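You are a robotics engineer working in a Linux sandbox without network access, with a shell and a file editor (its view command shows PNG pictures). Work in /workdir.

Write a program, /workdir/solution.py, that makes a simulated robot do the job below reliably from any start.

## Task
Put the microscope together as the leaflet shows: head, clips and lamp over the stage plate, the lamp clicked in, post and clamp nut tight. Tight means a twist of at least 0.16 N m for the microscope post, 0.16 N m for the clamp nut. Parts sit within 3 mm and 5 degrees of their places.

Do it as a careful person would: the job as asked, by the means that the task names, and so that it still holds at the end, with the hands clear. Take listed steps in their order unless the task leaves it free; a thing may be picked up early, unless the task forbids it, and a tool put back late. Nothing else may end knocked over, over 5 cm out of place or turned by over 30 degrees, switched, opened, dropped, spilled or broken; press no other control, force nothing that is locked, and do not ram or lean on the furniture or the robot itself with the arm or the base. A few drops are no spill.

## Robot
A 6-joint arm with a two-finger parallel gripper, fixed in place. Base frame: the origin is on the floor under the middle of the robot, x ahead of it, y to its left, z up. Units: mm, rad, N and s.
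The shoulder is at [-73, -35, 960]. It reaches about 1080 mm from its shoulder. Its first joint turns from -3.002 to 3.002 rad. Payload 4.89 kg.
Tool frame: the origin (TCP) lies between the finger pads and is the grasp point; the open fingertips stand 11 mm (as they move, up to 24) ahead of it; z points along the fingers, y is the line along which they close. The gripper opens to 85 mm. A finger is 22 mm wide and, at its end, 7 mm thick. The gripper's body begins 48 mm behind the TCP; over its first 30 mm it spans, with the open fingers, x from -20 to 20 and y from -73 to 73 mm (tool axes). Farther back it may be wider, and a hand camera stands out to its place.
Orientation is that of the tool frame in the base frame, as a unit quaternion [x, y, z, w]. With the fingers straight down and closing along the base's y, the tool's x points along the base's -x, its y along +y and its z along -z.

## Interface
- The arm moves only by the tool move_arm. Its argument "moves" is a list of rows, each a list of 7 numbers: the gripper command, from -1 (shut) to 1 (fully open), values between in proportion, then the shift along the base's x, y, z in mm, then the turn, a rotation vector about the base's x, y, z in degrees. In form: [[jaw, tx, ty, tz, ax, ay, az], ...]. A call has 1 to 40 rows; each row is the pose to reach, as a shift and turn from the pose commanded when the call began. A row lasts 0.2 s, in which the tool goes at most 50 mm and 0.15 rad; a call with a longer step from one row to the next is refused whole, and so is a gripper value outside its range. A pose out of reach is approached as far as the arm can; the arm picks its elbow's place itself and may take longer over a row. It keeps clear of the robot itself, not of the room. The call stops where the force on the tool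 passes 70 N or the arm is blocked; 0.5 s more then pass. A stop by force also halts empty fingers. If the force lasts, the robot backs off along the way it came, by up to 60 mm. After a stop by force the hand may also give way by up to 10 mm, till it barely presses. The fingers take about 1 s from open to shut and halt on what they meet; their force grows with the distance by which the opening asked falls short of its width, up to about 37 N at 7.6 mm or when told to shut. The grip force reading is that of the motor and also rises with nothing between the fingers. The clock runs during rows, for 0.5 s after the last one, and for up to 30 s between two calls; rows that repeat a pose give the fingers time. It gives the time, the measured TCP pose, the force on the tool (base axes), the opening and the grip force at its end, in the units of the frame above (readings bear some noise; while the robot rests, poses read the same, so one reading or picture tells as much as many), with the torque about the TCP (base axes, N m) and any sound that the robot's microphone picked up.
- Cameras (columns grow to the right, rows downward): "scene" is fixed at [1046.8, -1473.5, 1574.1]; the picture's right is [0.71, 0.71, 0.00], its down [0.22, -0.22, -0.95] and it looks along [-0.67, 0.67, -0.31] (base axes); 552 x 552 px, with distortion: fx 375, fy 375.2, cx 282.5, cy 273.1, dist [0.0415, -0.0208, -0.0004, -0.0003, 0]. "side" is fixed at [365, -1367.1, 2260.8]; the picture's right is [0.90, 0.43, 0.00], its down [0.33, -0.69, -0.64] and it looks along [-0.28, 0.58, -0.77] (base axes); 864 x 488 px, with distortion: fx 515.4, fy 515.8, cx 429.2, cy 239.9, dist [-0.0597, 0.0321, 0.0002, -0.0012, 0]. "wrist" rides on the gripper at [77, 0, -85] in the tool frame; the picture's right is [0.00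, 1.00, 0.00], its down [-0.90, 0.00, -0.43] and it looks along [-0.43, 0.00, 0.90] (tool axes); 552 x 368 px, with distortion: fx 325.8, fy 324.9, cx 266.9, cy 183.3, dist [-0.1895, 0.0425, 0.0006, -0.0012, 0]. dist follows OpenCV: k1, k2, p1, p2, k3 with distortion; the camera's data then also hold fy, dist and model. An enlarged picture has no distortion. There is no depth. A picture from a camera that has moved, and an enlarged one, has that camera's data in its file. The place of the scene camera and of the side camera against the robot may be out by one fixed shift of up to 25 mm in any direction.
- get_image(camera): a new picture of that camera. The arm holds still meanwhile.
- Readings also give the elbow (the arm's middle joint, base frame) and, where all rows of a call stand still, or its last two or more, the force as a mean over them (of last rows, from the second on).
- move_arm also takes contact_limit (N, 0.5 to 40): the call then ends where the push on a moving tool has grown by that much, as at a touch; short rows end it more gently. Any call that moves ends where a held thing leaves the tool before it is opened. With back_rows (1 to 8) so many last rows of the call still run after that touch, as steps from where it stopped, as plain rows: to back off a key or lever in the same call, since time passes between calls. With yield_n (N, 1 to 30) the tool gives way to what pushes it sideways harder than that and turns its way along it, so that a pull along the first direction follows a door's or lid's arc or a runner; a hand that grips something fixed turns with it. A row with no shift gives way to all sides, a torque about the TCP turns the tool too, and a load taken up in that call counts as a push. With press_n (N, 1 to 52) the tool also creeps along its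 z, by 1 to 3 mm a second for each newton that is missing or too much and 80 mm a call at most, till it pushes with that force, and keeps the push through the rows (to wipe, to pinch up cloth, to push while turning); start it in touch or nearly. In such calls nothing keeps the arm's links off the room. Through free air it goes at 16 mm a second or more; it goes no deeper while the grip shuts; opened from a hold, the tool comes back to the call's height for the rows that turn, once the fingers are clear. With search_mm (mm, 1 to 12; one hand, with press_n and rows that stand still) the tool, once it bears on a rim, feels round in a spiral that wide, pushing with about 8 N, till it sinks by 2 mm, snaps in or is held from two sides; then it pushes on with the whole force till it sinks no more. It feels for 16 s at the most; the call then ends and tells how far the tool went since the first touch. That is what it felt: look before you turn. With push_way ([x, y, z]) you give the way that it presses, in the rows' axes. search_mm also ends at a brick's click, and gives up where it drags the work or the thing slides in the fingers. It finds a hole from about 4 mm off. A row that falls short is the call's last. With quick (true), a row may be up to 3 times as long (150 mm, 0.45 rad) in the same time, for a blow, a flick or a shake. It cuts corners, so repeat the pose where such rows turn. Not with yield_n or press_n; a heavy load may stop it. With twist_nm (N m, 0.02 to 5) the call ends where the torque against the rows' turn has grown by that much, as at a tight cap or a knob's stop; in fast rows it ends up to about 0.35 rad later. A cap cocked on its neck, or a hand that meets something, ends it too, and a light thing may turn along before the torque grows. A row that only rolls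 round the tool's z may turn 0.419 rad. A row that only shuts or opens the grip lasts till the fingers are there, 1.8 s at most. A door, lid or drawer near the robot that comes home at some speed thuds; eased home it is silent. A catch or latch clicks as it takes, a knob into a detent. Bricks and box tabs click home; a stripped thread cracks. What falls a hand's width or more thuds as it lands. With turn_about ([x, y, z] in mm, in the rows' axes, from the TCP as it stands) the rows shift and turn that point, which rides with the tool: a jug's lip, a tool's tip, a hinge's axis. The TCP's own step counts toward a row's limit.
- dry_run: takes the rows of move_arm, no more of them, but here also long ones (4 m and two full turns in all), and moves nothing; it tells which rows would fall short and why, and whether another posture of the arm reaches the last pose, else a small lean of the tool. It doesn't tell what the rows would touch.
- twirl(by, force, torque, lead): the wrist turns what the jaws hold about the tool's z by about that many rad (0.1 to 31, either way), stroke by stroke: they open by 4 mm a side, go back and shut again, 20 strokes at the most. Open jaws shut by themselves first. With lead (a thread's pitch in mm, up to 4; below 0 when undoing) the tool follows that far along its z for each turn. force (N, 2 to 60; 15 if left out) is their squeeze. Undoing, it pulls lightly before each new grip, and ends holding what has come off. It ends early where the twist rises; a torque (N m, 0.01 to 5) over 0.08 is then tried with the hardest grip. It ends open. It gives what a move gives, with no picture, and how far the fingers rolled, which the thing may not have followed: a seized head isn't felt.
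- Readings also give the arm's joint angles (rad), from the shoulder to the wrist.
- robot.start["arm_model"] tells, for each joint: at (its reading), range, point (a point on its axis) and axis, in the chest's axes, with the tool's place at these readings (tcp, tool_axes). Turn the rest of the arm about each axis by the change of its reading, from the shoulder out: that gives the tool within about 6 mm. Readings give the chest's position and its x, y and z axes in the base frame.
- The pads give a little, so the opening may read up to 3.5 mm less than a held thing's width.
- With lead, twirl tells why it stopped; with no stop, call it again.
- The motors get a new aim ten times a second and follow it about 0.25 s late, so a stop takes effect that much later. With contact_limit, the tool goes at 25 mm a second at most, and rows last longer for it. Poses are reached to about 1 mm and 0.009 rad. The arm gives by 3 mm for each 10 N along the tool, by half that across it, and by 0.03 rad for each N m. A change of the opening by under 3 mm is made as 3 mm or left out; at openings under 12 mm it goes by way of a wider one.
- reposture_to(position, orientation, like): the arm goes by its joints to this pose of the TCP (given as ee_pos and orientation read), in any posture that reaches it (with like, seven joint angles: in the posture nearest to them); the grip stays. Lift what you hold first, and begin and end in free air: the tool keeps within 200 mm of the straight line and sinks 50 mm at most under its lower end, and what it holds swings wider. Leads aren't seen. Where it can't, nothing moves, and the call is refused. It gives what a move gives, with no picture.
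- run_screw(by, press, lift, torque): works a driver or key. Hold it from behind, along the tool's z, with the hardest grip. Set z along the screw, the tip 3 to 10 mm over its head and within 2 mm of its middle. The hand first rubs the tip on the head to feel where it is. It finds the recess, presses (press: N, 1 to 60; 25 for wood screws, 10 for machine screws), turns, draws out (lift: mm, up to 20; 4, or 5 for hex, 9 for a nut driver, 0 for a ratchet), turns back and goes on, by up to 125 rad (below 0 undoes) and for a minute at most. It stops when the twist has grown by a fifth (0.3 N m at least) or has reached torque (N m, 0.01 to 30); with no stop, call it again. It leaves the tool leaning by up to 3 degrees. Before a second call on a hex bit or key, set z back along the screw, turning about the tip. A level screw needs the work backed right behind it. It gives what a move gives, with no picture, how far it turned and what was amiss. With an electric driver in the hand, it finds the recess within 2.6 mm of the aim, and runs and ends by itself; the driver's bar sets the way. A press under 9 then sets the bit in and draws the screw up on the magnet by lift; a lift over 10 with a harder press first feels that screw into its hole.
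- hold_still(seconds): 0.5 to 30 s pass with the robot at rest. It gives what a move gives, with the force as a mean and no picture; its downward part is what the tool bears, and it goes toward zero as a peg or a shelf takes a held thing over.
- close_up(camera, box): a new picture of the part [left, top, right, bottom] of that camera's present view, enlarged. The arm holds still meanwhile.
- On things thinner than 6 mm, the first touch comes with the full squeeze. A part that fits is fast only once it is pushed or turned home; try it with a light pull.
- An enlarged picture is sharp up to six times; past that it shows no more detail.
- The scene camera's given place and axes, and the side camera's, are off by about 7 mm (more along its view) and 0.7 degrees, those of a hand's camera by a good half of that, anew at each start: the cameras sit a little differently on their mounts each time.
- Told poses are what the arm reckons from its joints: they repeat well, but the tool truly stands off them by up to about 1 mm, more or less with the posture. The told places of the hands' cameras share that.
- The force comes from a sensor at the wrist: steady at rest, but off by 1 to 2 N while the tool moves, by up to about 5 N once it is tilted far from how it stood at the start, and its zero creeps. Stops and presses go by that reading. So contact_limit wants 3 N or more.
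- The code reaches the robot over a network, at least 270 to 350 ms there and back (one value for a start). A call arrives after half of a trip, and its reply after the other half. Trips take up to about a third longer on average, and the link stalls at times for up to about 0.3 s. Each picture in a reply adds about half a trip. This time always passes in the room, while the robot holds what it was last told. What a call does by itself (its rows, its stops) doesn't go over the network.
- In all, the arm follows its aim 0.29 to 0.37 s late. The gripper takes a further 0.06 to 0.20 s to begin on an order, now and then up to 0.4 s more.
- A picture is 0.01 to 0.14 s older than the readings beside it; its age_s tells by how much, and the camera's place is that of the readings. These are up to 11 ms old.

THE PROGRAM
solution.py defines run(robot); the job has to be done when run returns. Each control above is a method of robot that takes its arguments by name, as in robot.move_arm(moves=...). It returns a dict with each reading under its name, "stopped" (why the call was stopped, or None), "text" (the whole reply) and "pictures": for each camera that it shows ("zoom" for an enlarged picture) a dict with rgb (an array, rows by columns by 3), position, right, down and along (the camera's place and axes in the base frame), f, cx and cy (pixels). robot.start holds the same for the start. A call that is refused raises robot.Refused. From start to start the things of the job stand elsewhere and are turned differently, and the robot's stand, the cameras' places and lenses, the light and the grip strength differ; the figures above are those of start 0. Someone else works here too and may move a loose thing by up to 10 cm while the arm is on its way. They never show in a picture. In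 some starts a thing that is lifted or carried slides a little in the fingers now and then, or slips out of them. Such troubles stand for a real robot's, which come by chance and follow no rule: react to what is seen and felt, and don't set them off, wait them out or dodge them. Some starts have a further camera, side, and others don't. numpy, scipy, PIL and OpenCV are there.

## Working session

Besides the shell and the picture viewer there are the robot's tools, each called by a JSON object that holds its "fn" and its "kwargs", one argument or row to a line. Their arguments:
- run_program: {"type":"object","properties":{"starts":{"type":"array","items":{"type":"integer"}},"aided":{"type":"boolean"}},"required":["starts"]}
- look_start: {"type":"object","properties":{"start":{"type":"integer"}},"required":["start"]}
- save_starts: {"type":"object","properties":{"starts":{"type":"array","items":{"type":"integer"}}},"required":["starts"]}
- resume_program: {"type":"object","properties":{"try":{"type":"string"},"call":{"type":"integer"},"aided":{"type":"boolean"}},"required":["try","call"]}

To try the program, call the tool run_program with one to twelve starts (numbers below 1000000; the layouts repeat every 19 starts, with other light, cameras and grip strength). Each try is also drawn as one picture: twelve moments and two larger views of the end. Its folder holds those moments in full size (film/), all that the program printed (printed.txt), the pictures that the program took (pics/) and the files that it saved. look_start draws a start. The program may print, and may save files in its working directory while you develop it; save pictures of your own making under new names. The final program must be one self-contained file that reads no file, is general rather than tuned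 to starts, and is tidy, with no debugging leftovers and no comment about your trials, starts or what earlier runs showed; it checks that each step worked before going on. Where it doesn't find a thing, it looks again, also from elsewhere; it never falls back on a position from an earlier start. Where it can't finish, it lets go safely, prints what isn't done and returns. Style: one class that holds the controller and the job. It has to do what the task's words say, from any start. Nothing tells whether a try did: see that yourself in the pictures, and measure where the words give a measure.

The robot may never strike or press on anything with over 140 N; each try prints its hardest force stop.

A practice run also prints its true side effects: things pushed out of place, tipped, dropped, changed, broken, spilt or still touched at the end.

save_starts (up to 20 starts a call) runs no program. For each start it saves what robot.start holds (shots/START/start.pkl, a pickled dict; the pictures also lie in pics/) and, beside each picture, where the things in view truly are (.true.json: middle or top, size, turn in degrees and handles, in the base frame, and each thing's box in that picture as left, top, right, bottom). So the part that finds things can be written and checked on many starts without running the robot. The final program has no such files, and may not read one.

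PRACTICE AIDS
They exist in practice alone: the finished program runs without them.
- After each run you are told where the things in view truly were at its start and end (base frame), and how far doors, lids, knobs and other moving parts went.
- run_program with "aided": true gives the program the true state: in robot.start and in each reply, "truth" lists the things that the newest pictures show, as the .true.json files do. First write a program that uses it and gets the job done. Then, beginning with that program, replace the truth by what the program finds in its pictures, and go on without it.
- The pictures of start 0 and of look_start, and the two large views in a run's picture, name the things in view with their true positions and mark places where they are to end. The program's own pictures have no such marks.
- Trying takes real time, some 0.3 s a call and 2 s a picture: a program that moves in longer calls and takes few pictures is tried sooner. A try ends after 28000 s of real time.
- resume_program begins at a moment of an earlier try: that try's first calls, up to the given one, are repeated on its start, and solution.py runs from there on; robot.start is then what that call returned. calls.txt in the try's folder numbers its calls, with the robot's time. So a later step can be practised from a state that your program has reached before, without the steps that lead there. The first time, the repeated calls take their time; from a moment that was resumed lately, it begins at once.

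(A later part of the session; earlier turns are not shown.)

```bash
cd /workdir/dev; cat parts.py | sed -n 1,220p; cat t.py
```

```text
def along(a, b):
    """A frame at a whose z points to b."""
    return pose(a, swing(Z, np.subtract(b, a)))


def rod(a, b, profile, colour, **marks):
    """A lathe shape along the line from a to b; profile is a function of the length."""
    return lathe(profile(np.linalg.norm(np.subtract(b, a))), colour, along(a, b), **marks)


def disc(x, y, radius, z=0.05):
    return lathe([(radius, z), (0, z)], OTHER, pose([x, y, 0]), rims=[0])


def cup(x, y, outer, inner, height):
    return lathe([(outer, 0), (outer, height), (inner, height), (inner, 0)], OTHER, pose([x, y, 0]),
                 rims=[1, 2], limbs=[0])


def rounded_box(low, high, r, colour):
    low, high = np.array(low, float), np.array(high, float)
    corners = [np.array(c) for c in itertools.product(*zip(low + r, high - r))]
    return [box(low + r * (1 - axis), high - r * (1 - axis), colour) for axis in (X, Y, Z)] + [
        rod(a, b, lambda n: [(r, 0), (r, n)], colour, limbs=[0])
        for a, b in itertools.combinations(corners, 2) if np.sum(a != b) == 1]


def tray(*holders):
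    corners = [(137.3, 102.3, 5.5), (-137.3, 102.3, 5.5), (-137.3, -102.3, 5.5), (137.3, -102.3, 5.5)]
    rim = [rod(a, b, lambda n: [(2.5, 0), (2.5, n)], OTHER) for a, b in zip(corners, corners[1:] + corners)]
    return list(holders) + rim


def resting(kind, R, lift=0.0):
    """The pose of a part that lies turned by R, centred over the origin, lift above the floor."""
    cloud = CLOUDS[kind] @ R.T
    low, high = cloud.min(axis=0), cloud.max(axis=0)
    return pose([*-(low + high)[:2] / 2, lift - low[2]], R)


LAMP_HOLDER = (-65, 60, 13)
LEAF = (0, -35, 3.6)  # a point near the end of a clip's leaf
FLIP_ANGLE = 84  # the tilt at which an overturned clip is brought down to be righted
SPREAD = 5  # mm by which a part's outline may miss its colours in a search through coarse steps of tilt
# The shares of its outline by which a loose part counts as seen, and as beyond doubt, where not the usual ones.
SUPPORTS = {'clip': (0.55, 0.65), 'lamp': (0.44, 0.52)}
PITCH = 1.25
SNUG, ENOUGH = 0.075, 0.185  # twists in N m: where fast turning ends, and the least that counts as tight
NUT_RUN = 38.3  # rad that the nut is spun fast, which leaves it a little short of the arm
ARM_DRAG = 2.0  # degrees that the nut takes the loose arm along before it clamps it
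TIGHT = {'post': 0.37, 'nut': 0.225}  # the aims; the post's is higher so that the nut does not turn it
TRAY_OUTLINE = [box([-141, -106, 2], [141, 106, 2], OTHER, edges='t')]
NUT_HOLE = [lathe([(4.2, 0.7), (0, 0.7)], DARK, rims=[0])]
TUBES = [pose([x, -13.6, 99.4], rot(X, 25)) for x in (-28, 28)]
NECK = [(0, 0, 27), (0, 0, 42.7), (0, -2.8, 52.9), (0, -9.8, 57.7), (0, -18.9, 53.1)]
BULB = [(0, -17.5, 53), (0, -25.5, 42.1)]
SHAPES = {
    'stand-tray': tray(cup(62, -30, 6.5, 2.1, 13), cup(109, -30, 6.5, 2.1, 13), cup(5, 54.5, 17.5, 13.6, 10),
                       box([65, 27, 0], [105, 67, 7], OTHER)),
    'optics-tray': tray(cup(-65, 60, 10.4, 3.1, 13), cup(55, 35, 27.6, 23.6, 12)),
    'foot': [box([-60, -85, -22], [60, 85, 0], LIGHT, edges='t'),
             disc(0, -25, 29.4), disc(21, 14, 2.1), disc(-21, 14, 2.1), disc(44, 22, 5.4, 0.2),
             lathe([(16, 0), (16, 4), (3.9, 4)], LIGHT, pose([0, 58, 0]), rims=[1]),
             lathe([(3.9, 4), (3.9, 15.5), (0, 15.5)], CHROME, pose([0, 58, 0]), limbs=[0])],
    'plate': [lathe([(0, 0), (28.3, 0), (29, 0.7), (29, 7), (28.7, 7.3), (0, 7.3)], DARK, rims=[2, 4])],
    'clip': [lathe([(0, -10), (1.9, -10), (1.9, 0), (6, 0), (6, 11.5), (5, 12.6)], CHROME, rims=[3, 5], limbs=[1, 3]),
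             lathe([(5, 12.6), (0, 12.6)], LIGHT),
             box([-4, -44, 2.8], [4, -5, 3.6], LIGHT, edges='t')],
    'lamp': [lathe([(0, 0), (9, 0), (9, 24.8), (5.1, 29.6), (0, 29.6)], DARK, rims=[1, 2], limbs=[1, 2]),
             lathe([(0, -10), (2.9, -10), (2.9, 0)], CHROME, limbs=[1]),
             rod(*BULB, lambda n: [(0, 0), (4, 0), (6.4, 3.7), (6.4, n), (0, n)], DARK, rims=[3], limbs=[1, 2])]
    + [rod(a, b, lambda n: [(0, 0), (2.7, 0), (2.7, n), (0, n)], CHROME, limbs=[1]) for a, b in zip(NECK, NECK[1:])],
    'post': [lathe([(0, 0), (13, 0), (13, 70), (10, 70), (10, 118.5), (8, 120.7), (3.9, 120.7), (3.9, 133), (0, 133)],
                   CHROME, rims=[2, 3, 4, 5, 7], limbs=[1, 3, 6])],
    'ring': [lathe([(10.3, 0.8), (18, 0.8), (18, 11.3), (10.3, 11.3), (10.3, 0.8)], DARK,
                   rims=[0, 1, 2, 3], limbs=[1])],
    'arm': [lathe([(10.2, 0), (18, 0), (18, 40), (10.2, 40), (10.2, 0)], LIGHT, rims=[1, 2, 3], limbs=[1]),
            lathe([(23.3, 9), (29.5, 9), (29.5, 26), (24.5, 26), (23.3, 25), (23.3, 9)], LIGHT, pose([0, -83, 0]),
                  rims=[0, 1, 2, 3], limbs=[1]),
            box([-14, -48.8, 2], [14, -12, 39.7], LIGHT, edges='t'), box([-11, -57, 10], [11, -48.8, 25], LIGHT)]
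    + [lathe([(0, 14.3), (12.5, 14.3), (12.5, 26.6), (7, 28.6), (0, 28.6)], DARK, pose([0, -34, 21.5], rot(Y, a)),
             rims=[1, 2, 3], limbs=[1]) for a in (-90, 90)],
    'nut': [lathe([(0, 12), (4.9, 12), (4.9, 0.7), (15.1, 0.7), (15.1, 12), (14.6, 12), (14.6, 15.8), (8, 17.5),
                   (0, 18)], DARK, rims=[2, 3, 6], limbs=[3])],
    'head': [lathe([(0, 0), (21.7, 0), (22.7, 1), (22.7, 38)], DARK, rims=[2], limbs=[2])]
    + rounded_box([-44, -25, 38], [44, 25, 72.3], 4, LIGHT)
    + [lathe([(14.5, -38), (14.5, 0), (12, 0), (11.6, -0.5), (11.6, -22), (0, -22)], DARK, at, rims=[1, 2], limbs=[0])
       for at in TUBES],
    'eyepiece': [lathe([(0, 0.5), (11.2, 0.5), (11.2, 20)], CHROME, rims=[1], limbs=[1]),
                 lathe([(11.2, 20), (14.3, 20), (14.3, 25.6), (14.3, 27.8), (14.3, 41.5), (12.9, 44), (8.5, 44)], DARK,
                       rims=[1, 2, 3, 5, 6], limbs=[1, 3]),
                 lathe([(8.5, 44), (0, 44)], OTHER)],
}
CLOUDS = {kind: surface(shapes) for kind, shapes in SHAPES.items()}
MIDDLES = {kind: (cloud.min(axis=0) + cloud.max(axis=0)) / 2 for kind, cloud in CLOUDS.items()}
RADII = {kind: np.linalg.norm(cloud - MIDDLES[kind], axis=1).max() for kind, cloud in CLOUDS.items()}
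UPRIGHT = np.eye(3)
# The ways in which a part lies at rest: how it is turned and, in a holder, how high it stands.
RESTS = {kind: [resting(kind, *way) for way in ways] for kind, ways in {
    'head': [(rot(X, tilt),) for tilt in (0, -90, 88, -123.5, 155)]
    + [(rot(Y, tilt),) for tilt in (90, -90, 62.5, -62.5)],
    'arm': [(UPRIGHT,), (rot(Y, 90),), (rot(Y, -90),), (rot(X, 180),)],
    'plate': [(UPRIGHT, 7), (UPRIGHT,)],
    'post': [(UPRIGHT,), (rot(X, 90),)],
    'eyepiece': [(UPRIGHT,), (rot(X, 180),), (rot(X, 90),)],
    'ring': [(UPRIGHT,)],
    'nut': [(UPRIGHT,), (rot(X, 180),), (rot(X, 90),)],
    'lamp': [(UPRIGHT, 3), (rot(Y, 90) @ rot(Z, 6),), (rot(Y, -90) @ rot(Z, -6),)],
    'clip': [(UPRIGHT, 3), (rot(X, 16),), (rot(X, 168),), (rot(Y, 90),), (rot(Y, -90),)],
}.items()}
# A part tilted by more than this many degrees is set down in one of these poses, to tip into a better rest.
TOPPLES = {'clip': (60, [resting('clip', rot(Y, tilt), 1) for tilt in (156, -156)]),
           'arm': (135, [resting('arm', rot(X, 65), 1)])}
# Where a part may be gripped: a frame on the part, from and to which height on that frame's z, how wide the part is
# there, and the directions of the closing line (degrees about z, from the frame's y; LEVEL for the level ones).
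LEVEL = None
GRIPS = {
    'plate': [(pose(), 0.5, 7, 58, [0])],
    'clip': [(pose(), 0, 12, 12, [90, 270]), (pose(), 4, 12, 12, [0, 180])],
    'lamp': [(pose(), 0, 24.8, 18, [90, 270, 6, -6, 174, 186, LEVEL]),
             (pose(), 30.5, 43, 5.4, [6, -6, 174, 186, LEVEL])],
    'post': [(pose(), 85, 118, 20, [0]), (pose(), 35, 70, 26, [0])],
    'ring': [(pose(), 0.5, 11.5, 36, [0])],
    'arm': [(pose(-15.4 * Y), 27, 40, 66.8, [0, 180])],
    'nut': [(pose(), 1, 15, 30, [0])],
    'head': [(pose(), 42, 69, 50, [0, 180]), (pose(), 4, 27, 45.4, [90, 270])],
    'eyepiece': [(pose(), 22, 42, 28.6, [0])],
}
# Further grips, good enough to move a part that lies badly or to turn one in its seat, but not to fit it.
MAKESHIFTS = {
    'plate': [(pose(3.6 * Z, rot(X, 90)), 14, 28, 7.3, [0, 180])],
    'clip': [(pose(), -7, -0.5, 12, [0, 90, 180, 270, LEVEL]), (pose(3.2 * Z, rot(X, 90)), 18, 44, 0.8, [0, 180])],
    'lamp': [(along(*BULB), 3.7, 13.5, 12.8, [LEVEL])]
    + [(along(a, b), 0, 9, 5.4, [LEVEL]) for a, b in zip(NECK[1:], NECK[2:])],
    'post': [(pose(), 3, 35, 26, [0]), (pose(), 122, 133, 7.8, [0])],
    'ring': [(pose(6 * Z, rot(X, 90)), 10.5, 18, 10.5, [0, 180])],
    'arm': [(pose(), 1, 39, 36, [90, 270, LEVEL]), (pose(-83 * Y), 9, 26, 59, [90, 270, LEVEL])],
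    'nut': [(pose(9.3 * Z, rot(X, 90)), -8, 8, 17.3, [0, 180])],
    'head': [(tube, -24, -1, 34, [90, 270, LEVEL]) for tube in TUBES],
    'eyepiece': [(pose(), 1, 19, 22.4, [0])],
}
# The leaflet's steps: the part, what it goes onto, its place there, and how far it goes in.
STEPS = {
    'plate': ('foot', pose([0, -25, -3.5]), 4),
    'clip 1': ('foot', pose([-21, 14, 0]), 10),
    'clip 2': ('foot', pose([21, 14, 0]), 10),
    'lamp': ('foot', pose([44, 22, 0], rot(Z, -43.1)), 10),
    'post': ('foot', pose([0, 58, 4]), 12),
    'ring': ('foot', pose([0, 58, 74]), 64),
    'arm': ('foot', pose([0, 58, 86]), 52),
    'nut': ('foot', pose([0, 58, 126.5]), 12),
    'head': ('arm', pose([0, -83, -12]), 38),
    'eyepiece 1': ('head', TUBES[0] @ pose([0, 0, -19]), 20),
    'eyepiece 2': ('head', TUBES[1] @ pose([0, 0, -19]), 20),
}
ROUND = ('plate', 'post', 'ring', 'nut', 'eyepiece')
TRAYS = ('stand-tray', 'optics-tray')
SCREWED = ('post', 'nut')
FASTENED = ('lamp', 'post', 'nut')
CHECKPOINTS = ('lamp', 'ring', 'nut')  # steps after which the whole assembly is looked over
BORNE = {'post': ('ring',), 'ring': ('arm',), 'arm': ('nut', 'head'), 'head': ('eyepiece 1', 'eyepiece 2')}
SHORT = {'plate': 0.8, 'lamp': 1.0, 'post': 5.4, 'nut': 7.4}  # how far above its place a part is first borne
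PLAYS = ((6, 0), (3.5, 1), (2, 3))  # the gap between each open finger and the part, and what it costs
EASY, HARD = 7.5, 15  # the most that a move may cost: as a rule, and as a last resort
HEAD_PLAY = 0.6  # degrees about the post that the head goes before the arm follows
TUBE_PLAY = 2.5  # the same where the head is held by one of its tubes
LEAF_PLAY = 2.0  # degrees by which a clip lags behind the fingertips that drag its leaf
PLATE_DROP = 3.0  # the plate's recess leaves too little to grip, so it is let go above its place
PARTS = ('head', 'arm', 'plate', 'post', 'eyepiece 1', 'eyepiece 2', 'ring', 'nut', 'lamp', 'clip 1', 'clip 2')


def kind_of(name):
    return name.split()[0]


def floor_rests(kind):
    """The rests of a part that need no holder."""
    return [rest for rest in RESTS[kind] if apply(rest, CLOUDS[kind])[:, 2].min() < 1]


def any_rests(kind):
    """Poses of a part with any side up, as when it leans on something."""
    if kind in ROUND:
        return [resting(kind, rot(X, tilt)) for tilt in range(0, 91 if kind in ('plate', 'ring') else 181, 10)]
    return [resting(kind, rot(X, tilt) @ rot(Z, way)) for tilt in range(0, 181, 18)
            for way in np.linspace(0, 360, 1 + int(19 * np.sin(np.radians(tilt))), endpoint=False)]


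def apart(kind, a, b):
    """How far two poses of a part differ, in mm and in degrees; a round part may be turned about its axis."""
    middle = MIDDLES[kind]
    cosine = a[:3, 2] @ b[:3, 2] if kind in ROUND else (np.trace(a[:3, :3].T @ b[:3, :3]) - 1) / 2
    return np.linalg.norm(apply(a, middle) - apply(b, middle)), np.degrees(np.arccos(np.clip(cosine, -1, 1)))


def spins(kind, T):
    """The poses that a part at T can't be told from; for a round part, the first has its y level."""
    if kind not in ROUND:
        return [T]
    start = np.degrees(np.arctan2(T[2, 1], T[2, 0]))
    return [T @ pose(R=rot(Z, start + turn)) for turn in range(0, 360, 20)]


def grip_cost(grip, depth):
    """How poor a grip is when the fingertips go this far past the part's axis: by the length that the pads hold."""
    held = 0.5 * np.count_nonzero(grip['strip'] < depth - 0.7)
    return 14 / held + 6 / max(grip['width'], 2) if held >= 2 else np.inf


class Trouble(Exception):
    """A step that did not go as it should; the greater its weight, the less often it is tried again."""

    def __init__(self, what, weight=1):
        super().__init__(what)
        self.weight = weight
from core import *
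import pickle, glob, time
np.set_printoptions(suppress=True,precision=2,linewidth=200)
class R: start=pickle.load(open('/workdir/shots/0/start.pkl','rb'))
def job(): return MicroscopeJob(R)
def ld(j,f,err=False):
    d=pickle.load(open(f,'rb')); j.tool=pose(d['p'],d['R']); j.width=d['w']
    if err: j.camera_error=d['err']
    v=MicroscopeJob.make_view(j,d['pic']); v['rgb']=d['pic']['rgb']; v['ee']=j.tool; v['name']=f.split('/')[-1][:-4]; v['truth']=d.get('truth'); return v
def draw(view,shapes,others=[],sc=1,gap=1.5,im=None,col=(255,0,0)):
    im=cv2.resize(view['rgb'],None,fx=sc,fy=sc,interpolation=cv2.INTER_CUBIC) if im is None else im[::-1,::-1].copy()
    if shapes:
        P,uv,n=seen_edges(view,shapes,others,gap)
        for u in uv: cv2.circle(im,tuple(np.round(((u+.5)*sc-.5)*16).astype(int)),9,col,-1,cv2.LINE_AA,4)
    return im[::-1,::-1]
def sheet(ims,out='/workdir/pics/m1.png',n=3,sc=1):
    H=max(i.shape[0] for i in ims);W=max(i.shape[1] for i in ims)
    M=np.zeros((H*((len(ims)+n-1)//n),W*n,3),np.uint8)
    for k,i in enumerate(ims): M[k//n*H:k//n*H+i.shape[0],k%n*W:k%n*W+i.shape[1]]=i
    cv2.imwrite(out,cv2.resize(M[...,::-1],None,fx=sc,fy=sc,interpolation=cv2.INTER_AREA))
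def lab(im,t):
    im=im.copy(); cv2.putText(im,str(t),(4,18),0,0.6,(255,255,0),2); return im
def yaw(T): return np.degrees(np.arctan2(T[1,0],T[0,0]))
FOOT={0:(286,696),1:(251,661),11:(251,661),2:(357,555),3:(357,555),4:(357,626),7:(357,626),5:(322,661),10:(322,661),14:(322,661),6:(545,290),8:(322,590),9:(322,732),12:(251,590),15:(251,590),13:(286,555),16:(595,340)}
def true_foot(n): n%=19; return pose([*FOOT[n],762],rot(Z,-90 if n in (6,16) else -45))
import json
def truth(n):
    out=[]
    for f in glob.glob(f'/workdir/shots/{n%19}/pics/*.true.json'):
        for x in json.load(open(f))['things']:
            if not any(o['name']==x['name'] and o['centre']==x['centre'] for o in out): out.append(x)
    return out
def cal(j,n,run='008'):
    j.camera_error=pose()
    vs=[ld(j,f) for f in sorted(glob.glob(f'/workdir/runs/{run}_start{n}/v*_F.pkl'))]
    T,s,cam,sh=fit(SHAPES['foot'],true_foot(n),vs,reaches=(12,8,5,3,2,1.2,.8,.5,.3,.3),slack=(20,20,20,.01,.01,5),camera=pose())
    j.camera_error=cam; j.foot=T
    return T
def views(j,n,tag,run='008'): return [ld(j,f) for f in sorted(glob.glob(f'/workdir/runs/{run}_start{n}/v*_{tag}.pkl'))]
def setup(j,n,run='008'):
    F=cal(j,n,run); j.things={'foot':F}; j.floor=F[2,3]-22
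    P=apply(F,[[45,-40,0],[-45,-40,0],[-40,40,0],[0,25,0],[35,50,0]])
    j.white=np.median([sample(v['image'],project(v,P)[None])[0] for v in views(j,n,'F',run)],axis=(0,1))/[1,.97,.88]
    j.log=[]
    return F
```

```bash
cd /workdir/runs; ls 061_start255 | head; cat 061_start255/printed.txt; tail -30 061_start255/calls.txt | cut -c1-200; ls 061_start255/pics | tail -60 | tr '\n' ' '; echo; cat 061_start249/printed.txt
```

```text
calls.txt
film
film.png
pics
printed.txt
solution.py
arm: it slipped out of the fingers
arm: it cannot be found
arm: it cannot be found
arm: it cannot be found
Stopped: the arm could not be fitted.
Not done: arm, nut, head, eyepiece 1, eyepiece 2.
594 1749.8 s close_up
595 1754.8 s move_arm
596 1755.1 s close_up
597 1760.2 s move_arm
598 1760.5 s close_up
599 1766.9 s move_arm
600 1767.2 s close_up
601 1772.4 s move_arm
602 1772.7 s close_up
603 1777.6 s move_arm
604 1777.9 s close_up
605 1783.8 s move_arm
606 1784.1 s close_up
607 1788.0 s move_arm
608 1788.4 s close_up
609 1792.2 s move_arm
610 1792.5 s close_up
611 1799.0 s move_arm
612 1799.3 s close_up
613 1804.6 s move_arm
614 1805.0 s close_up
615 1809.9 s move_arm
616 1810.3 s close_up
617 1816.8 s move_arm
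618 1817.1 s close_up
619 1821.0 s move_arm
620 1821.3 s close_up
621 1825.2 s move_arm
622 1825.4 s close_up
623 1828.3 s move_arm
621_zoom.json 621_zoom.png 623_zoom.json 623_zoom.png 625_zoom.json 625_zoom.png 627_zoom.json 627_zoom.png 629_zoom.json 629_zoom.png 631_zoom.json 631_zoom.png 633_zoom.json 633_zoom.png 635_zoom.json 635_zoom.png 637_zoom.json 637_zoom.png 639_zoom.json 639_zoom.png 642_zoom.json 642_zoom.png 644_zoom.json 644_zoom.png 646_zoom.json 646_zoom.png 648_zoom.json 648_zoom.png 650_zoom.json 650_zoom.png 652_zoom.json 652_zoom.png 654_zoom.json 654_zoom.png 656_zoom.json 656_zoom.png 658_zoom.json 658_zoom.png 660_zoom.json 660_zoom.png 662_zoom.json 662_zoom.png 664_zoom.json 664_zoom.png 666_zoom.json 666_zoom.png 668_zoom.json 668_zoom.png 670_zoom.json 670_zoom.png 673_zoom.json 673_zoom.png 675_zoom.json 675_zoom.png 677_zoom.json 677_zoom.png 679_zoom.json 679_zoom.png 681_zoom.json 681_zoom.png 
lamp: it cannot be found
The microscope is assembled.
```

```bash
cd /workdir/dev; cat ctl_1.py ctl_2.py; cat dbg.py; cat mk.sh; cat final.py
```

```text
# -------------------------------------------------------------------- the robot

CAMERA_MOUNT = pose([77, 0, -85],
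                    Rotation.from_matrix([[0, -0.9028, -0.43], [1, 0, 0], [0, -0.43, 0.9028]]).as_matrix())
DOWN = np.diag([-1.0, 1.0, -1.0])
BENCH_GUESS = 740.0
WRIST_RADIUS = 62.0
LEAFLET_DISTANCE = 160.0  # from the middle of the foot to the leaflet that stands behind it


def tip(width):
    """How far the fingertips stand ahead of the TCP at this opening."""
    return 24.3 - 57.15 * (1 - np.sqrt(1 - ((width / 2 - 5.87) / 57.15) ** 2))


def hand_boxes(width):
    """The fingers, links, body and camera as boxes (low and high corners) in the tool frame."""
    h, t = width / 2, tip(width)
    side = np.array([[[-11, h, t - 7], [11, h + 8, t]], [[-11, h, t - 38], [11, h + 13, t - 7]],
                     [[-19, h, t - 60], [19, h + 32, t - 38]], [[-20, 0, -90], [20, max(h + 32, 68), -50]]])
    other = np.stack([side[:, 0], side[:, 1]], axis=1)
    other[:, :, 1] = -side[:, ::-1, 1]
    return np.vstack([side, other, [[[-52, -42, -150], [40, 42, -70]], [[40, -17, -125], [104, 17, -78]],
                                    [[-45, -45, -300], [45, 45, -150]]]])


class MicroscopeJob:
    """Controls the arm and assembles the microscope."""

    def __init__(self, robot):
        self.robot = robot
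        model = robot.start['arm_model']
        points = np.array(model['point']) + robot.start['chest position']
        side = unit(model['axis'][1])
        flat = points - np.outer(points @ side, side)
        self.shoulder = points[0]
        self.side_offset = (points[6] - points[0]) @ side
        self.upper_arm = np.linalg.norm(flat[3] - flat[1])
        self.forearm = np.linalg.norm(flat[4] - flat[3])
        tcp, axes = np.array(model['tcp']) + robot.start['chest position'], np.array(model['tool_axes'])
        self.hand_length = (tcp - points[5]) @ axes[2]
        self.wrist_length = (points[4] - points[6]) @ unit(model['axis'][5])
        self.roll_limit = model['range'][6][1]
        self.lens = robot.start['pictures']['wrist']
        self.camera_error = pose()
        self.jaw, self.held_width = 1.0, 0.0
        self.things, self.done, self.held, self.grasp = {}, [], None, pose()
        self.views, self.last_seen, self.fitted, self.fastened = {}, {}, set(), set()
        self.corrections = dict.fromkeys(STEPS, 0)
        self.failed_grips, self.doubtful, self.jolted = [], [], False
        self.seen_grasp, self.free_force = (pose(), 0.0), np.zeros(3)
        self.floor, self.white = BENCH_GUESS, np.ones(3)
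        self.take(robot.start)

    # ---------------------------------------------------------------- arm

    def take(self, reply):
        self.reply = reply
        self.tool = pose(reply['ee_pos'], Rotation.from_quat(reply['orientation']).as_matrix())
        self.force = np.array(reply['contact_force'], float)
        self.width = float(reply['gripper_width'])

    def call(self, control, **arguments):
        try:
            return control(**arguments)
        except self.robot.Refused as refusal:
            raise Trouble(f'the robot refused a call ({refusal})') from None

    def command(self, control, **arguments):
        """Calls a control that moves the arm, and notices a click or a lost part."""
        self.take(self.call(control, **arguments))
        if self.held == 'lamp' and 'snap' in self.reply['text']:
            self.fastened.add('lamp')
        if self.held and ('left the tool' in self.reply['text']
                          or self.width < min(self.held_width - 3, 0.6 * self.held_width)):
            name, self.held = self.held, None
            self.lose(name, apply(self.tool @ self.grasp, MIDDLES[kind_of(name)]))
            self.set_jaws(max(60, self.held_width + 10))
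            raise Trouble('it slipped out of the fingers')

    def posture(self, T):
        """Elbow-up posture for the tool pose T: the angles that orient the tool, the wrist's
        joints and the reach to spare in mm (negative where T can't be taken)."""
        z = T[:3, 2]
        wrist = T[:3, 3] - self.hand_length * z
        r = wrist - self.shoulder
        pan = np.arctan2(r[1], r[0]) - np.arcsin(min(1.0, self.side_offset / np.hypot(r[0], r[1])))
        out, side = np.array([np.cos(pan), np.sin(pan), 0]), np.array([-np.sin(pan), np.cos(pan), 0])
        axis = unit(np.cross(side, z))
        inner = wrist + self.wrist_length * axis
        span = np.hypot((inner - self.shoulder) @ out, inner[2] - self.shoulder[2])
        roll = np.arctan2(-axis @ T[:3, 1], axis @ T[:3, 0])
        angles = np.array([pan, np.arctan2(axis[2], -axis @ out), np.arccos(side @ z), roll])
        spare = min(self.upper_arm + self.forearm - 8 - span, span - 240, 300 * (self.roll_limit - 0.12 - abs(roll)))
        return angles, np.array([wrist, inner, inner - self.side_offset * side]), spare

    @staticmethod
    def orientation(angles):
        pan, pitch, yaw, roll = angles
        out, side = np.array([np.cos(pan), np.sin(pan), 0]), np.array([-np.sin(pan), np.cos(pan), 0])
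        axis = -out * np.cos(pitch) + Z * np.sin(pitch)
        z = side * np.cos(yaw) + np.cross(axis, side) * np.sin(yaw)
        x = axis * np.cos(roll) + np.cross(z, axis) * np.sin(roll)
        return np.c_[x, np.cross(z, x), z]

    def between(self, a, b, step=40.0, turn=0.13):
        """Poses from a (left out) to b on a straight line, turning the way the wrist's range allows."""
        qa, qb = self.posture(a)[0], self.posture(b)[0]
        n = int(max(1, np.ceil(np.linalg.norm(b[:3, 3] - a[:3, 3]) / step),
                    np.ceil(np.linalg.norm(turn_between(a, b)) / turn), np.ceil(abs(qb[3] - qa[3]) / turn)))
        while True:
            way = [pose(a[:3, 3] + (b[:3, 3] - a[:3, 3]) * k / n, self.orientation(qa + (qb - qa) * k / n))
                   for k in range(1, n + 1)]
            if max(np.linalg.norm(turn_between(p, q)) for p, q in zip([a] + way, way)) <= 1.1 * turn:
                return way
            n += 1 + n // 8

    def follow(self, way, settle=2, **options):
        """Runs through these tool poses; False if a call was stopped."""
        way = list(way) + [way[-1]] * settle
        origin = self.tool
        for first in range(0, len(way), 40):
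            part = way[first:first + 40]
            rows = [[self.jaw, *(T[:3, 3] - origin[:3, 3]), *np.degrees(turn_between(origin, T))] for T in part]
            self.command(self.robot.move_arm, moves=[[float(v) for v in row] for row in rows], **options)
            origin = part[-1]
            if self.reply['stopped'] or np.linalg.norm(self.tool[:3, 3] - origin[:3, 3]) > 15:
                return False
        return True

    def move(self, T, step=40.0, turn=0.13, **options):
        return self.follow(self.between(self.tool, T, step, turn), **options)

    def set_jaws(self, width):
        self.jaw = float(np.clip(width / 42.5 - 1, -1, 1))
        self.command(self.robot.move_arm, moves=[[self.jaw, 0, 0, 0, 0, 0, 0]] * 2)

    def press(self, axis, force, seconds=1.6, **options):
        """Pushes the held part against axis with this force."""
        rows = [[self.jaw, 0, 0, 0, 0, 0, 0]] * round(5 * seconds)
        self.command(self.robot.move_arm, moves=rows, press_n=force, push_way=(-axis).tolist(), **options)

    def note(self, *a):
        pass

    # ---------------------------------------------------------------- pictures

    def picture(self, centre, radius):
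        """An enlarged, undistorted wrist picture of the ball round centre."""
        lens = self.lens
        height, width = lens['rgb'].shape[:2]
        c = apply(inv(self.tool @ CAMERA_MOUNT @ self.camera_error), centre)
        xy = c[:2] / c[2]
        r2 = xy @ xy
        u, v = xy * (1 + lens['dist'][0] * r2 + lens['dist'][1] * r2 * r2) * lens['f'] + [lens['cx'], lens['cy']]
        half = float(np.clip(lens['f'] * radius / c[2], height / 12, height / 2))
        wide = min(half * width / height, width / 2)
        u, v = np.clip(u, wide, width - wide), np.clip(v, half, height - half)
        window = [int(u - wide), int(v - half), int(u + wide), int(v + half)]
        return self.make_view(self.call(self.robot.close_up, camera='wrist', box=window)['pictures']['zoom'])

    def make_view(self, shot):
        told = self.tool @ CAMERA_MOUNT
        image = cv2.GaussianBlur(np.asarray(shot['rgb'], np.float32), (0, 0), 0.9)
        return dict(image=image, told=told, T=told @ self.camera_error, f=shot['f'],
                    c=np.array([shot['cx'], shot['cy']]),
                    hand=[box(low, high, DARK, self.tool) for low, high in hand_boxes(self.width)[:8]])

    def viewpoint(self, centre, distance, heading, slant):
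        """Tool pose whose camera sees centre above the fingers, looking slant degrees off the vertical."""
        R = rot(Z, heading) @ rot(Y, 15 - slant) @ DOWN
        eye = centre - distance * (R @ rot(Y, -15) @ Z)
        return pose(eye - R @ CAMERA_MOUNT[:3, 3], R)

    # ---------------------------------------------------------------- finding the work

    def foot_in(self, view):
        """The foot's pose if this view shows it: a pale oblong of its size that bears its holes."""
        image = view['image']
        bright = image.sum(axis=2) > 0.55 * np.percentile(image.sum(axis=2), 98)
        low, cell, contours = view['T'][:2, 3] - 700, 2.0, []
        for warmth in (0.72, 0.8, 0.88, 0.96, 1.04, 1.12):
            pale = bright & (image[..., 0] > warmth * image[..., 1])
            plan = from_above(view, pale.astype(np.uint8), BENCH_GUESS + 22, low, low + 1400, cell)
            plan = cv2.morphologyEx(plan, cv2.MORPH_OPEN, np.ones((5, 5), np.uint8))
            contours += cv2.findContours(plan, cv2.RETR_EXTERNAL, cv2.CHAIN_APPROX_SIMPLE)[0]
        best = (None, 0.55)
        for contour in contours:
            centre, size, angle = cv2.minAreaRect(contour)
            short, long = sorted(np.array(size) * cell)
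            if not (100 < short < 155 and 140 < long < 210):
                continue
            middle = np.r_[low + np.array(centre) * cell, BENCH_GUESS + 22]
            for flip, scale in itertools.product((0, 180), (1.0, 172 / long)):
                eye = view['T'][:3, 3]
                T = pose(eye + (middle - eye) * scale, rot(Z, angle + flip + 90 * (size[0] > size[1])))
                T, support = fit(SHAPES['foot'], T, [view], reaches=(12, 8, 5, 3, 2, 1),
                                 slack=(20, 20, 20, 1, 1, 10))[:2]
                support *= fit(SHAPES['foot'][1:], T, [view], reaches=(1,), slack=[0.1] * 6)[1]
                if support > best[1] and abs(T[2, 3] - middle[2]) < 55:
                    best = (level(T), support)
        return best[0]

    def search_foot(self):
        """Sweeps the surroundings with the wrist camera, starting where the arm stands."""
        r = self.tool[:3, 3] - self.shoulder
        first = np.degrees(np.arctan2(r[1], r[0]))
        for radius, turn in itertools.product((500, 620), (0, -30, 30, -60, 60)):
            R = rot(Z, first + turn)
            T = pose(self.shoulder + R @ [radius, 0, 160], R @ rot(Y, -12) @ DOWN)
            if abs(first + turn) < 140 and self.move(T):
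                foot = self.foot_in(self.picture(apply(T, [0, 0, 300]), 1000))
                if foot is not None:
                    return foot
        return None

    def calibrate(self):
        """Finds how the wrist camera sits on its mount, the foot's exact pose, and the light's colour."""
        views = self.look(self.cloud('foot'), 7, 260, ['foot'])
        foot, support, self.camera_error, _ = fit(
            SHAPES['foot'], self.things['foot'], views, slack=(20, 20, 20, 0.01, 0.01, 5), camera=self.camera_error,
            reaches=(16, 12, 12, 8, 8, 5, 5, 3, 3, 2, 2, 1.2, 0.8, 0.5, 0.3, 0.3))
        self.things['foot'], self.floor = foot, foot[2, 3] - 22
        spots = apply(foot, [[[45, -40, 0], [-45, -40, 0], [-40, 40, 0], [0, 25, 0], [35, 50, 0]]])
        self.white = np.median([sample(v['image'], project(v, spots)) for v in views], axis=(0, 1, 2)) / [1, 0.97, 0.88]
        return support > 0.85

    def blueness(self, view):
        image = view['image'] / self.white
        return np.clip((image[..., 2] / (image[..., 1] + 0.002) - 1) / 0.3, 0, 1).astype(np.float32)

    def blue_patches(self, view):
        """The level poses of the tray-sized blue patches in a view."""
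        low, cell = view['T'][:2, 3] - 900, 2.0
        plan = from_above(view, (self.blueness(view) > 0.5).astype(np.uint8), self.floor + 6, low, low + 1800, cell)
        plan = cv2.morphologyEx(plan, cv2.MORPH_OPEN, np.ones((2, 2)))
        found = []
        for contour in cv2.findContours(plan, cv2.RETR_EXTERNAL, cv2.CHAIN_APPROX_SIMPLE)[0]:
            centre, size, angle = cv2.minAreaRect(contour)
            if 120 < min(size) * cell < 260 and max(size) * cell < 340:
                middle = [*(low + np.array(centre) * cell), self.floor + 4]
                found.append(pose(middle, rot(Z, angle + 90 * (size[0] < size[1]))))
        return found

    def fit_tray(self, patch, views):
        """Which tray a blue patch is, told by its holders, and its pose, taken from its outline."""
        guesses = [T for view in views for T in self.blue_patches(view) if np.linalg.norm((T - patch)[:3, 3]) < 100]
        blue = [dict(view, image=np.dstack([60 * self.blueness(view)] * 3)) for view in views]
        T = max((fit(TRAY_OUTLINE, T, blue, reaches=(10, 6, 4, 3), slack=(15, 15, 0.01, 0.01, 0.01, 5))
                 for T in guesses + [patch]), key=lambda found: found[1])[0]
        ways = [(kind, T @ pose(R=rot(Z, flip))) for kind in TRAYS for flip in (0, 180)]
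        return max(ways, key=lambda way: fit(SHAPES[way[0]], way[1], views, reaches=(2, 1),
                                             slack=(1, 1, 0.1, 0.1, 0.1, 0.1))[1])

    def survey(self):
        """Looks over the trays beside the foot and finds the parts."""
        areas = []
        for x in (0, -250, 250):
            overview = self.look(apply(self.things['foot'], [[x - 400, 0, 0], [x + 400, 0, 0]]), 1, 560)[0]
            for patch in self.blue_patches(overview):
                if all(np.linalg.norm((patch - area[1])[:3, 3]) > 150 for area in areas):
                    views = self.look(apply(patch, [[-120, -85, 0], [120, 85, 40]]), 3, 420)
                    kind, T = self.fit_tray(patch, views)
                    self.things[kind] = T
                    areas.append((views, T, (300, 230)))
            if len(areas) >= len(TRAYS):
                break
        for name in PARTS:
            T, score = self.recognise(name, areas, RESTS[kind_of(name)])
            self.note('survey', name, score, T)
            if score > 0.3:
                self.things[name] = T
            elif T is not None:
                self.last_seen[name] = apply(T, MIDDLES[kind_of(name)])


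import pickle, os, glob, time
np.set_printoptions(suppress=True, precision=1, linewidth=220)
_STD = ('time_s','ee_pos','orientation','contact_force','wrist_torque','gripper_width','grasp_force','joint angles','elbow','chest position','chest axes',"joints allow a turn about the tool's z of", 'truth', 'mean force')
_LOG = open('log.txt', 'w', buffering=1); _print = print
def print(*a):
    _print(*a, file=_LOG)
    if str(a[0]).startswith(('Not done', 'The micro', 'Stopped')): _print(*a)
class Count:
    def __init__(s, r): s.r = r; s.n = 0; s.start = r.start; s.Refused = r.Refused
    def __getattr__(s, k):
        f = getattr(s.r, k)
        def g(**kw):
            s.n += 1
            try: return f(**kw)
            except s.Refused as e:
                print(f'[{s.n}] REFUSED', k, e); raise
        return g
def rel(A, B):
    D = inv(A) @ B
    return f'{D[:3,3]} {np.degrees(turn_between(pose(), D))}'
class Dbg(MicroscopeJob):
    tag = ''
    def __init__(s, robot, state=None):
        robot = Count(robot)
        if state is None: super().__init__(robot)
        else:
            d = pickle.load(open(state, 'rb')); s.robot = robot; robot.n = d.pop('n'); reply = d.pop('reply')
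            s.corrections = dict.fromkeys(STEPS, 0); s.failed_grips, s.doubtful, s.jolted = [], [], False; s.fitted = set(d['done']); s.__dict__.update(d); s.views = {}; MicroscopeJob.take(s, reply)
    def save(s, t):
        d = {k: v for k, v in s.__dict__.items() if k not in ('robot', 'views')}; d['n'] = s.robot.n; d['reply'] = {k: v for k, v in s.reply.items() if k != 'pictures'}
        pickle.dump(d, open(f's{s.robot.n:03d}.pkl', 'wb')); print(f'== [{s.robot.n}] t={s.reply["time_s"]:.0f} {t}')
    def make_view(s, shot):
        v = super().make_view(shot)
        pickle.dump(dict(pic=shot, p=s.tool[:3,3], R=s.tool[:3,:3], q=None, w=s.width, err=s.camera_error, things=dict(s.things), held=s.held, grasp=s.grasp, white=s.white, done=list(s.done), floor=s.floor), open(f'v{s.robot.n:03d}{s.tag}.pkl','wb'))
        return v
    def take(s, reply):
        super().take(reply)
        ex = [x for x in reply['text'].split('\n') if x.split(':')[0] not in _STD and 'changed by as much as was asked' not in x]
        if ex and getattr(s.robot, 'n', 0): print(f'   [{s.robot.n}] w={s.width} F={s.force}', ' | '.join(ex)[:300])
    def note(s, what, name, *a):
        n = s.robot.n
        if what == 'step': s.tag = '_' + name.replace(' ', ''); return s.save(name)
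        if what == 'plan':
            g = name; lean = [np.degrees(np.arccos(min(1, -(P @ g['G'])[2,2]))) for P in (g['take'], g['put'])]
            return print(f'[{n}] plan', g['name'], g['aim'], 'cost %.1f lean (%.0f %.0f) w %.0f held %.1f play %s %s' % (g['cost'], *lean, g['width'], .5*np.sum(g['strip'] < g['depth']-.7), g['take_play'], g['put_play']))
        v, T = a[:2]
        if T is None: return print(f'[{n}]', what, name, v)
        if len(a) > 2:
            ref = a[2]
            if what in ('grasp', 'shut'):
                m = MIDDLES[kind_of(name)]; txt = f'{apply(T, m) - apply(ref, m)} {np.degrees(turn_between(ref, T))} w={s.width}'
            else: txt = rel(ref, T) + f' F={s.force}'
        else:
            txt = (rel(s.things[name], T) if name in s.things else '') + f' at {apply(T, MIDDLES[kind_of(name)])} tilt {np.degrees(np.arccos(min(1, T[2,2]))):.0f}'
            if what == 'inspect' or what == 'measure' and s.engaged(name): txt = 'GOAL ' + rel(s.goal(name), T)
        print(f'[{n}] {what} {name} {v:.2f}', txt)
cd /workdir/dev; cat geo.py parts.py ctl_*.py > core.py; cat core.py "$@" > ../solution.py
"""Builds the tidy program from the dev sources."""
import re, glob
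src = ''.join(open(f).read() for f in ['geo.py', 'parts.py'] + sorted(glob.glob('ctl_*.py')))
src = src.replace("""    def note(self, *a):
        pass

""", "")
src = re.sub(r'(?m)^ *self\.note\(.*\n', '', src)
a = """            if not self.things:
                self.find_work()
"""
assert a in src
src = src.replace(a, "            self.find_work()\n")
src += "\n\ndef run(robot):\n    MicroscopeJob(robot).run()\n"
assert 'note' not in src
compile(src, 'solution.py', 'exec')
open('../solution.py', 'w').write(src)
print(len(src.split('\n')), 'lines; longest', max(map(len, src.split('\n'))))
```

```bash
cd /workdir/runs; sed -n 290,335p 061_start255/calls.txt | tr '\n' ';'; echo; ls 061_start255/pics | grep png | awk -F_ '$1>=315 && $1<=360' | tr '\n' ' '; cat 061_start255/pics/340_zoom.json 2>/dev/null
```

```text
290 757.9 s move_arm;291 762.9 s move_arm;292 765.3 s move_arm;293 768.8 s move_arm;294 769.1 s close_up;295 774.2 s move_arm;296 774.6 s close_up;297 777.2 s move_arm;298 777.5 s close_up;299 782.4 s move_arm;300 782.7 s close_up;301 797.5 s move_arm;302 797.8 s close_up;303 802.8 s move_arm;304 803.1 s close_up;305 808.0 s move_arm;306 808.3 s close_up;307 831.5 s move_arm;308 831.8 s close_up;309 837.0 s move_arm;310 837.3 s close_up;311 842.3 s move_arm;312 842.6 s close_up;313 847.5 s move_arm;314 847.8 s close_up;315 853.6 s move_arm;316 853.9 s close_up;317 859.8 s move_arm;318 860.1 s close_up;319 865.1 s move_arm;320 865.4 s close_up;321 870.4 s move_arm;322 870.7 s close_up;323 887.7 s move_arm;324 888.0 s close_up;325 893.2 s move_arm;326 893.6 s close_up;327 898.5 s move_arm;328 898.8 s close_up;329 906.3 s move_arm;330 906.7 s close_up;331 911.1 s move_arm;332 911.4 s close_up;333 915.2 s move_arm;334 915.5 s close_up;335 920.5 s move_arm;
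315_zoom.png 317_zoom.png 320_zoom.png 322_zoom.png 324_zoom.png 326_zoom.png 329_zoom.png 332_zoom.png 338_zoom.png 340_zoom.png 342_zoom.png 344_zoom.png 346_zoom.png 348_zoom.png 350_zoom.png 353_zoom.png 355_zoom.png 357_zoom.png 359_zoom.png {"position": [231.0, 715.9, 1105.4], "right": [0.8071, 0.5905, 0.001], "down": [0.4854, -0.6646, 0.568], "along": [0.3361, -0.4579, -0.823], "f": 552.7, "cx": 272.8, "cy": 300.1, "age_s": 0.038}
```

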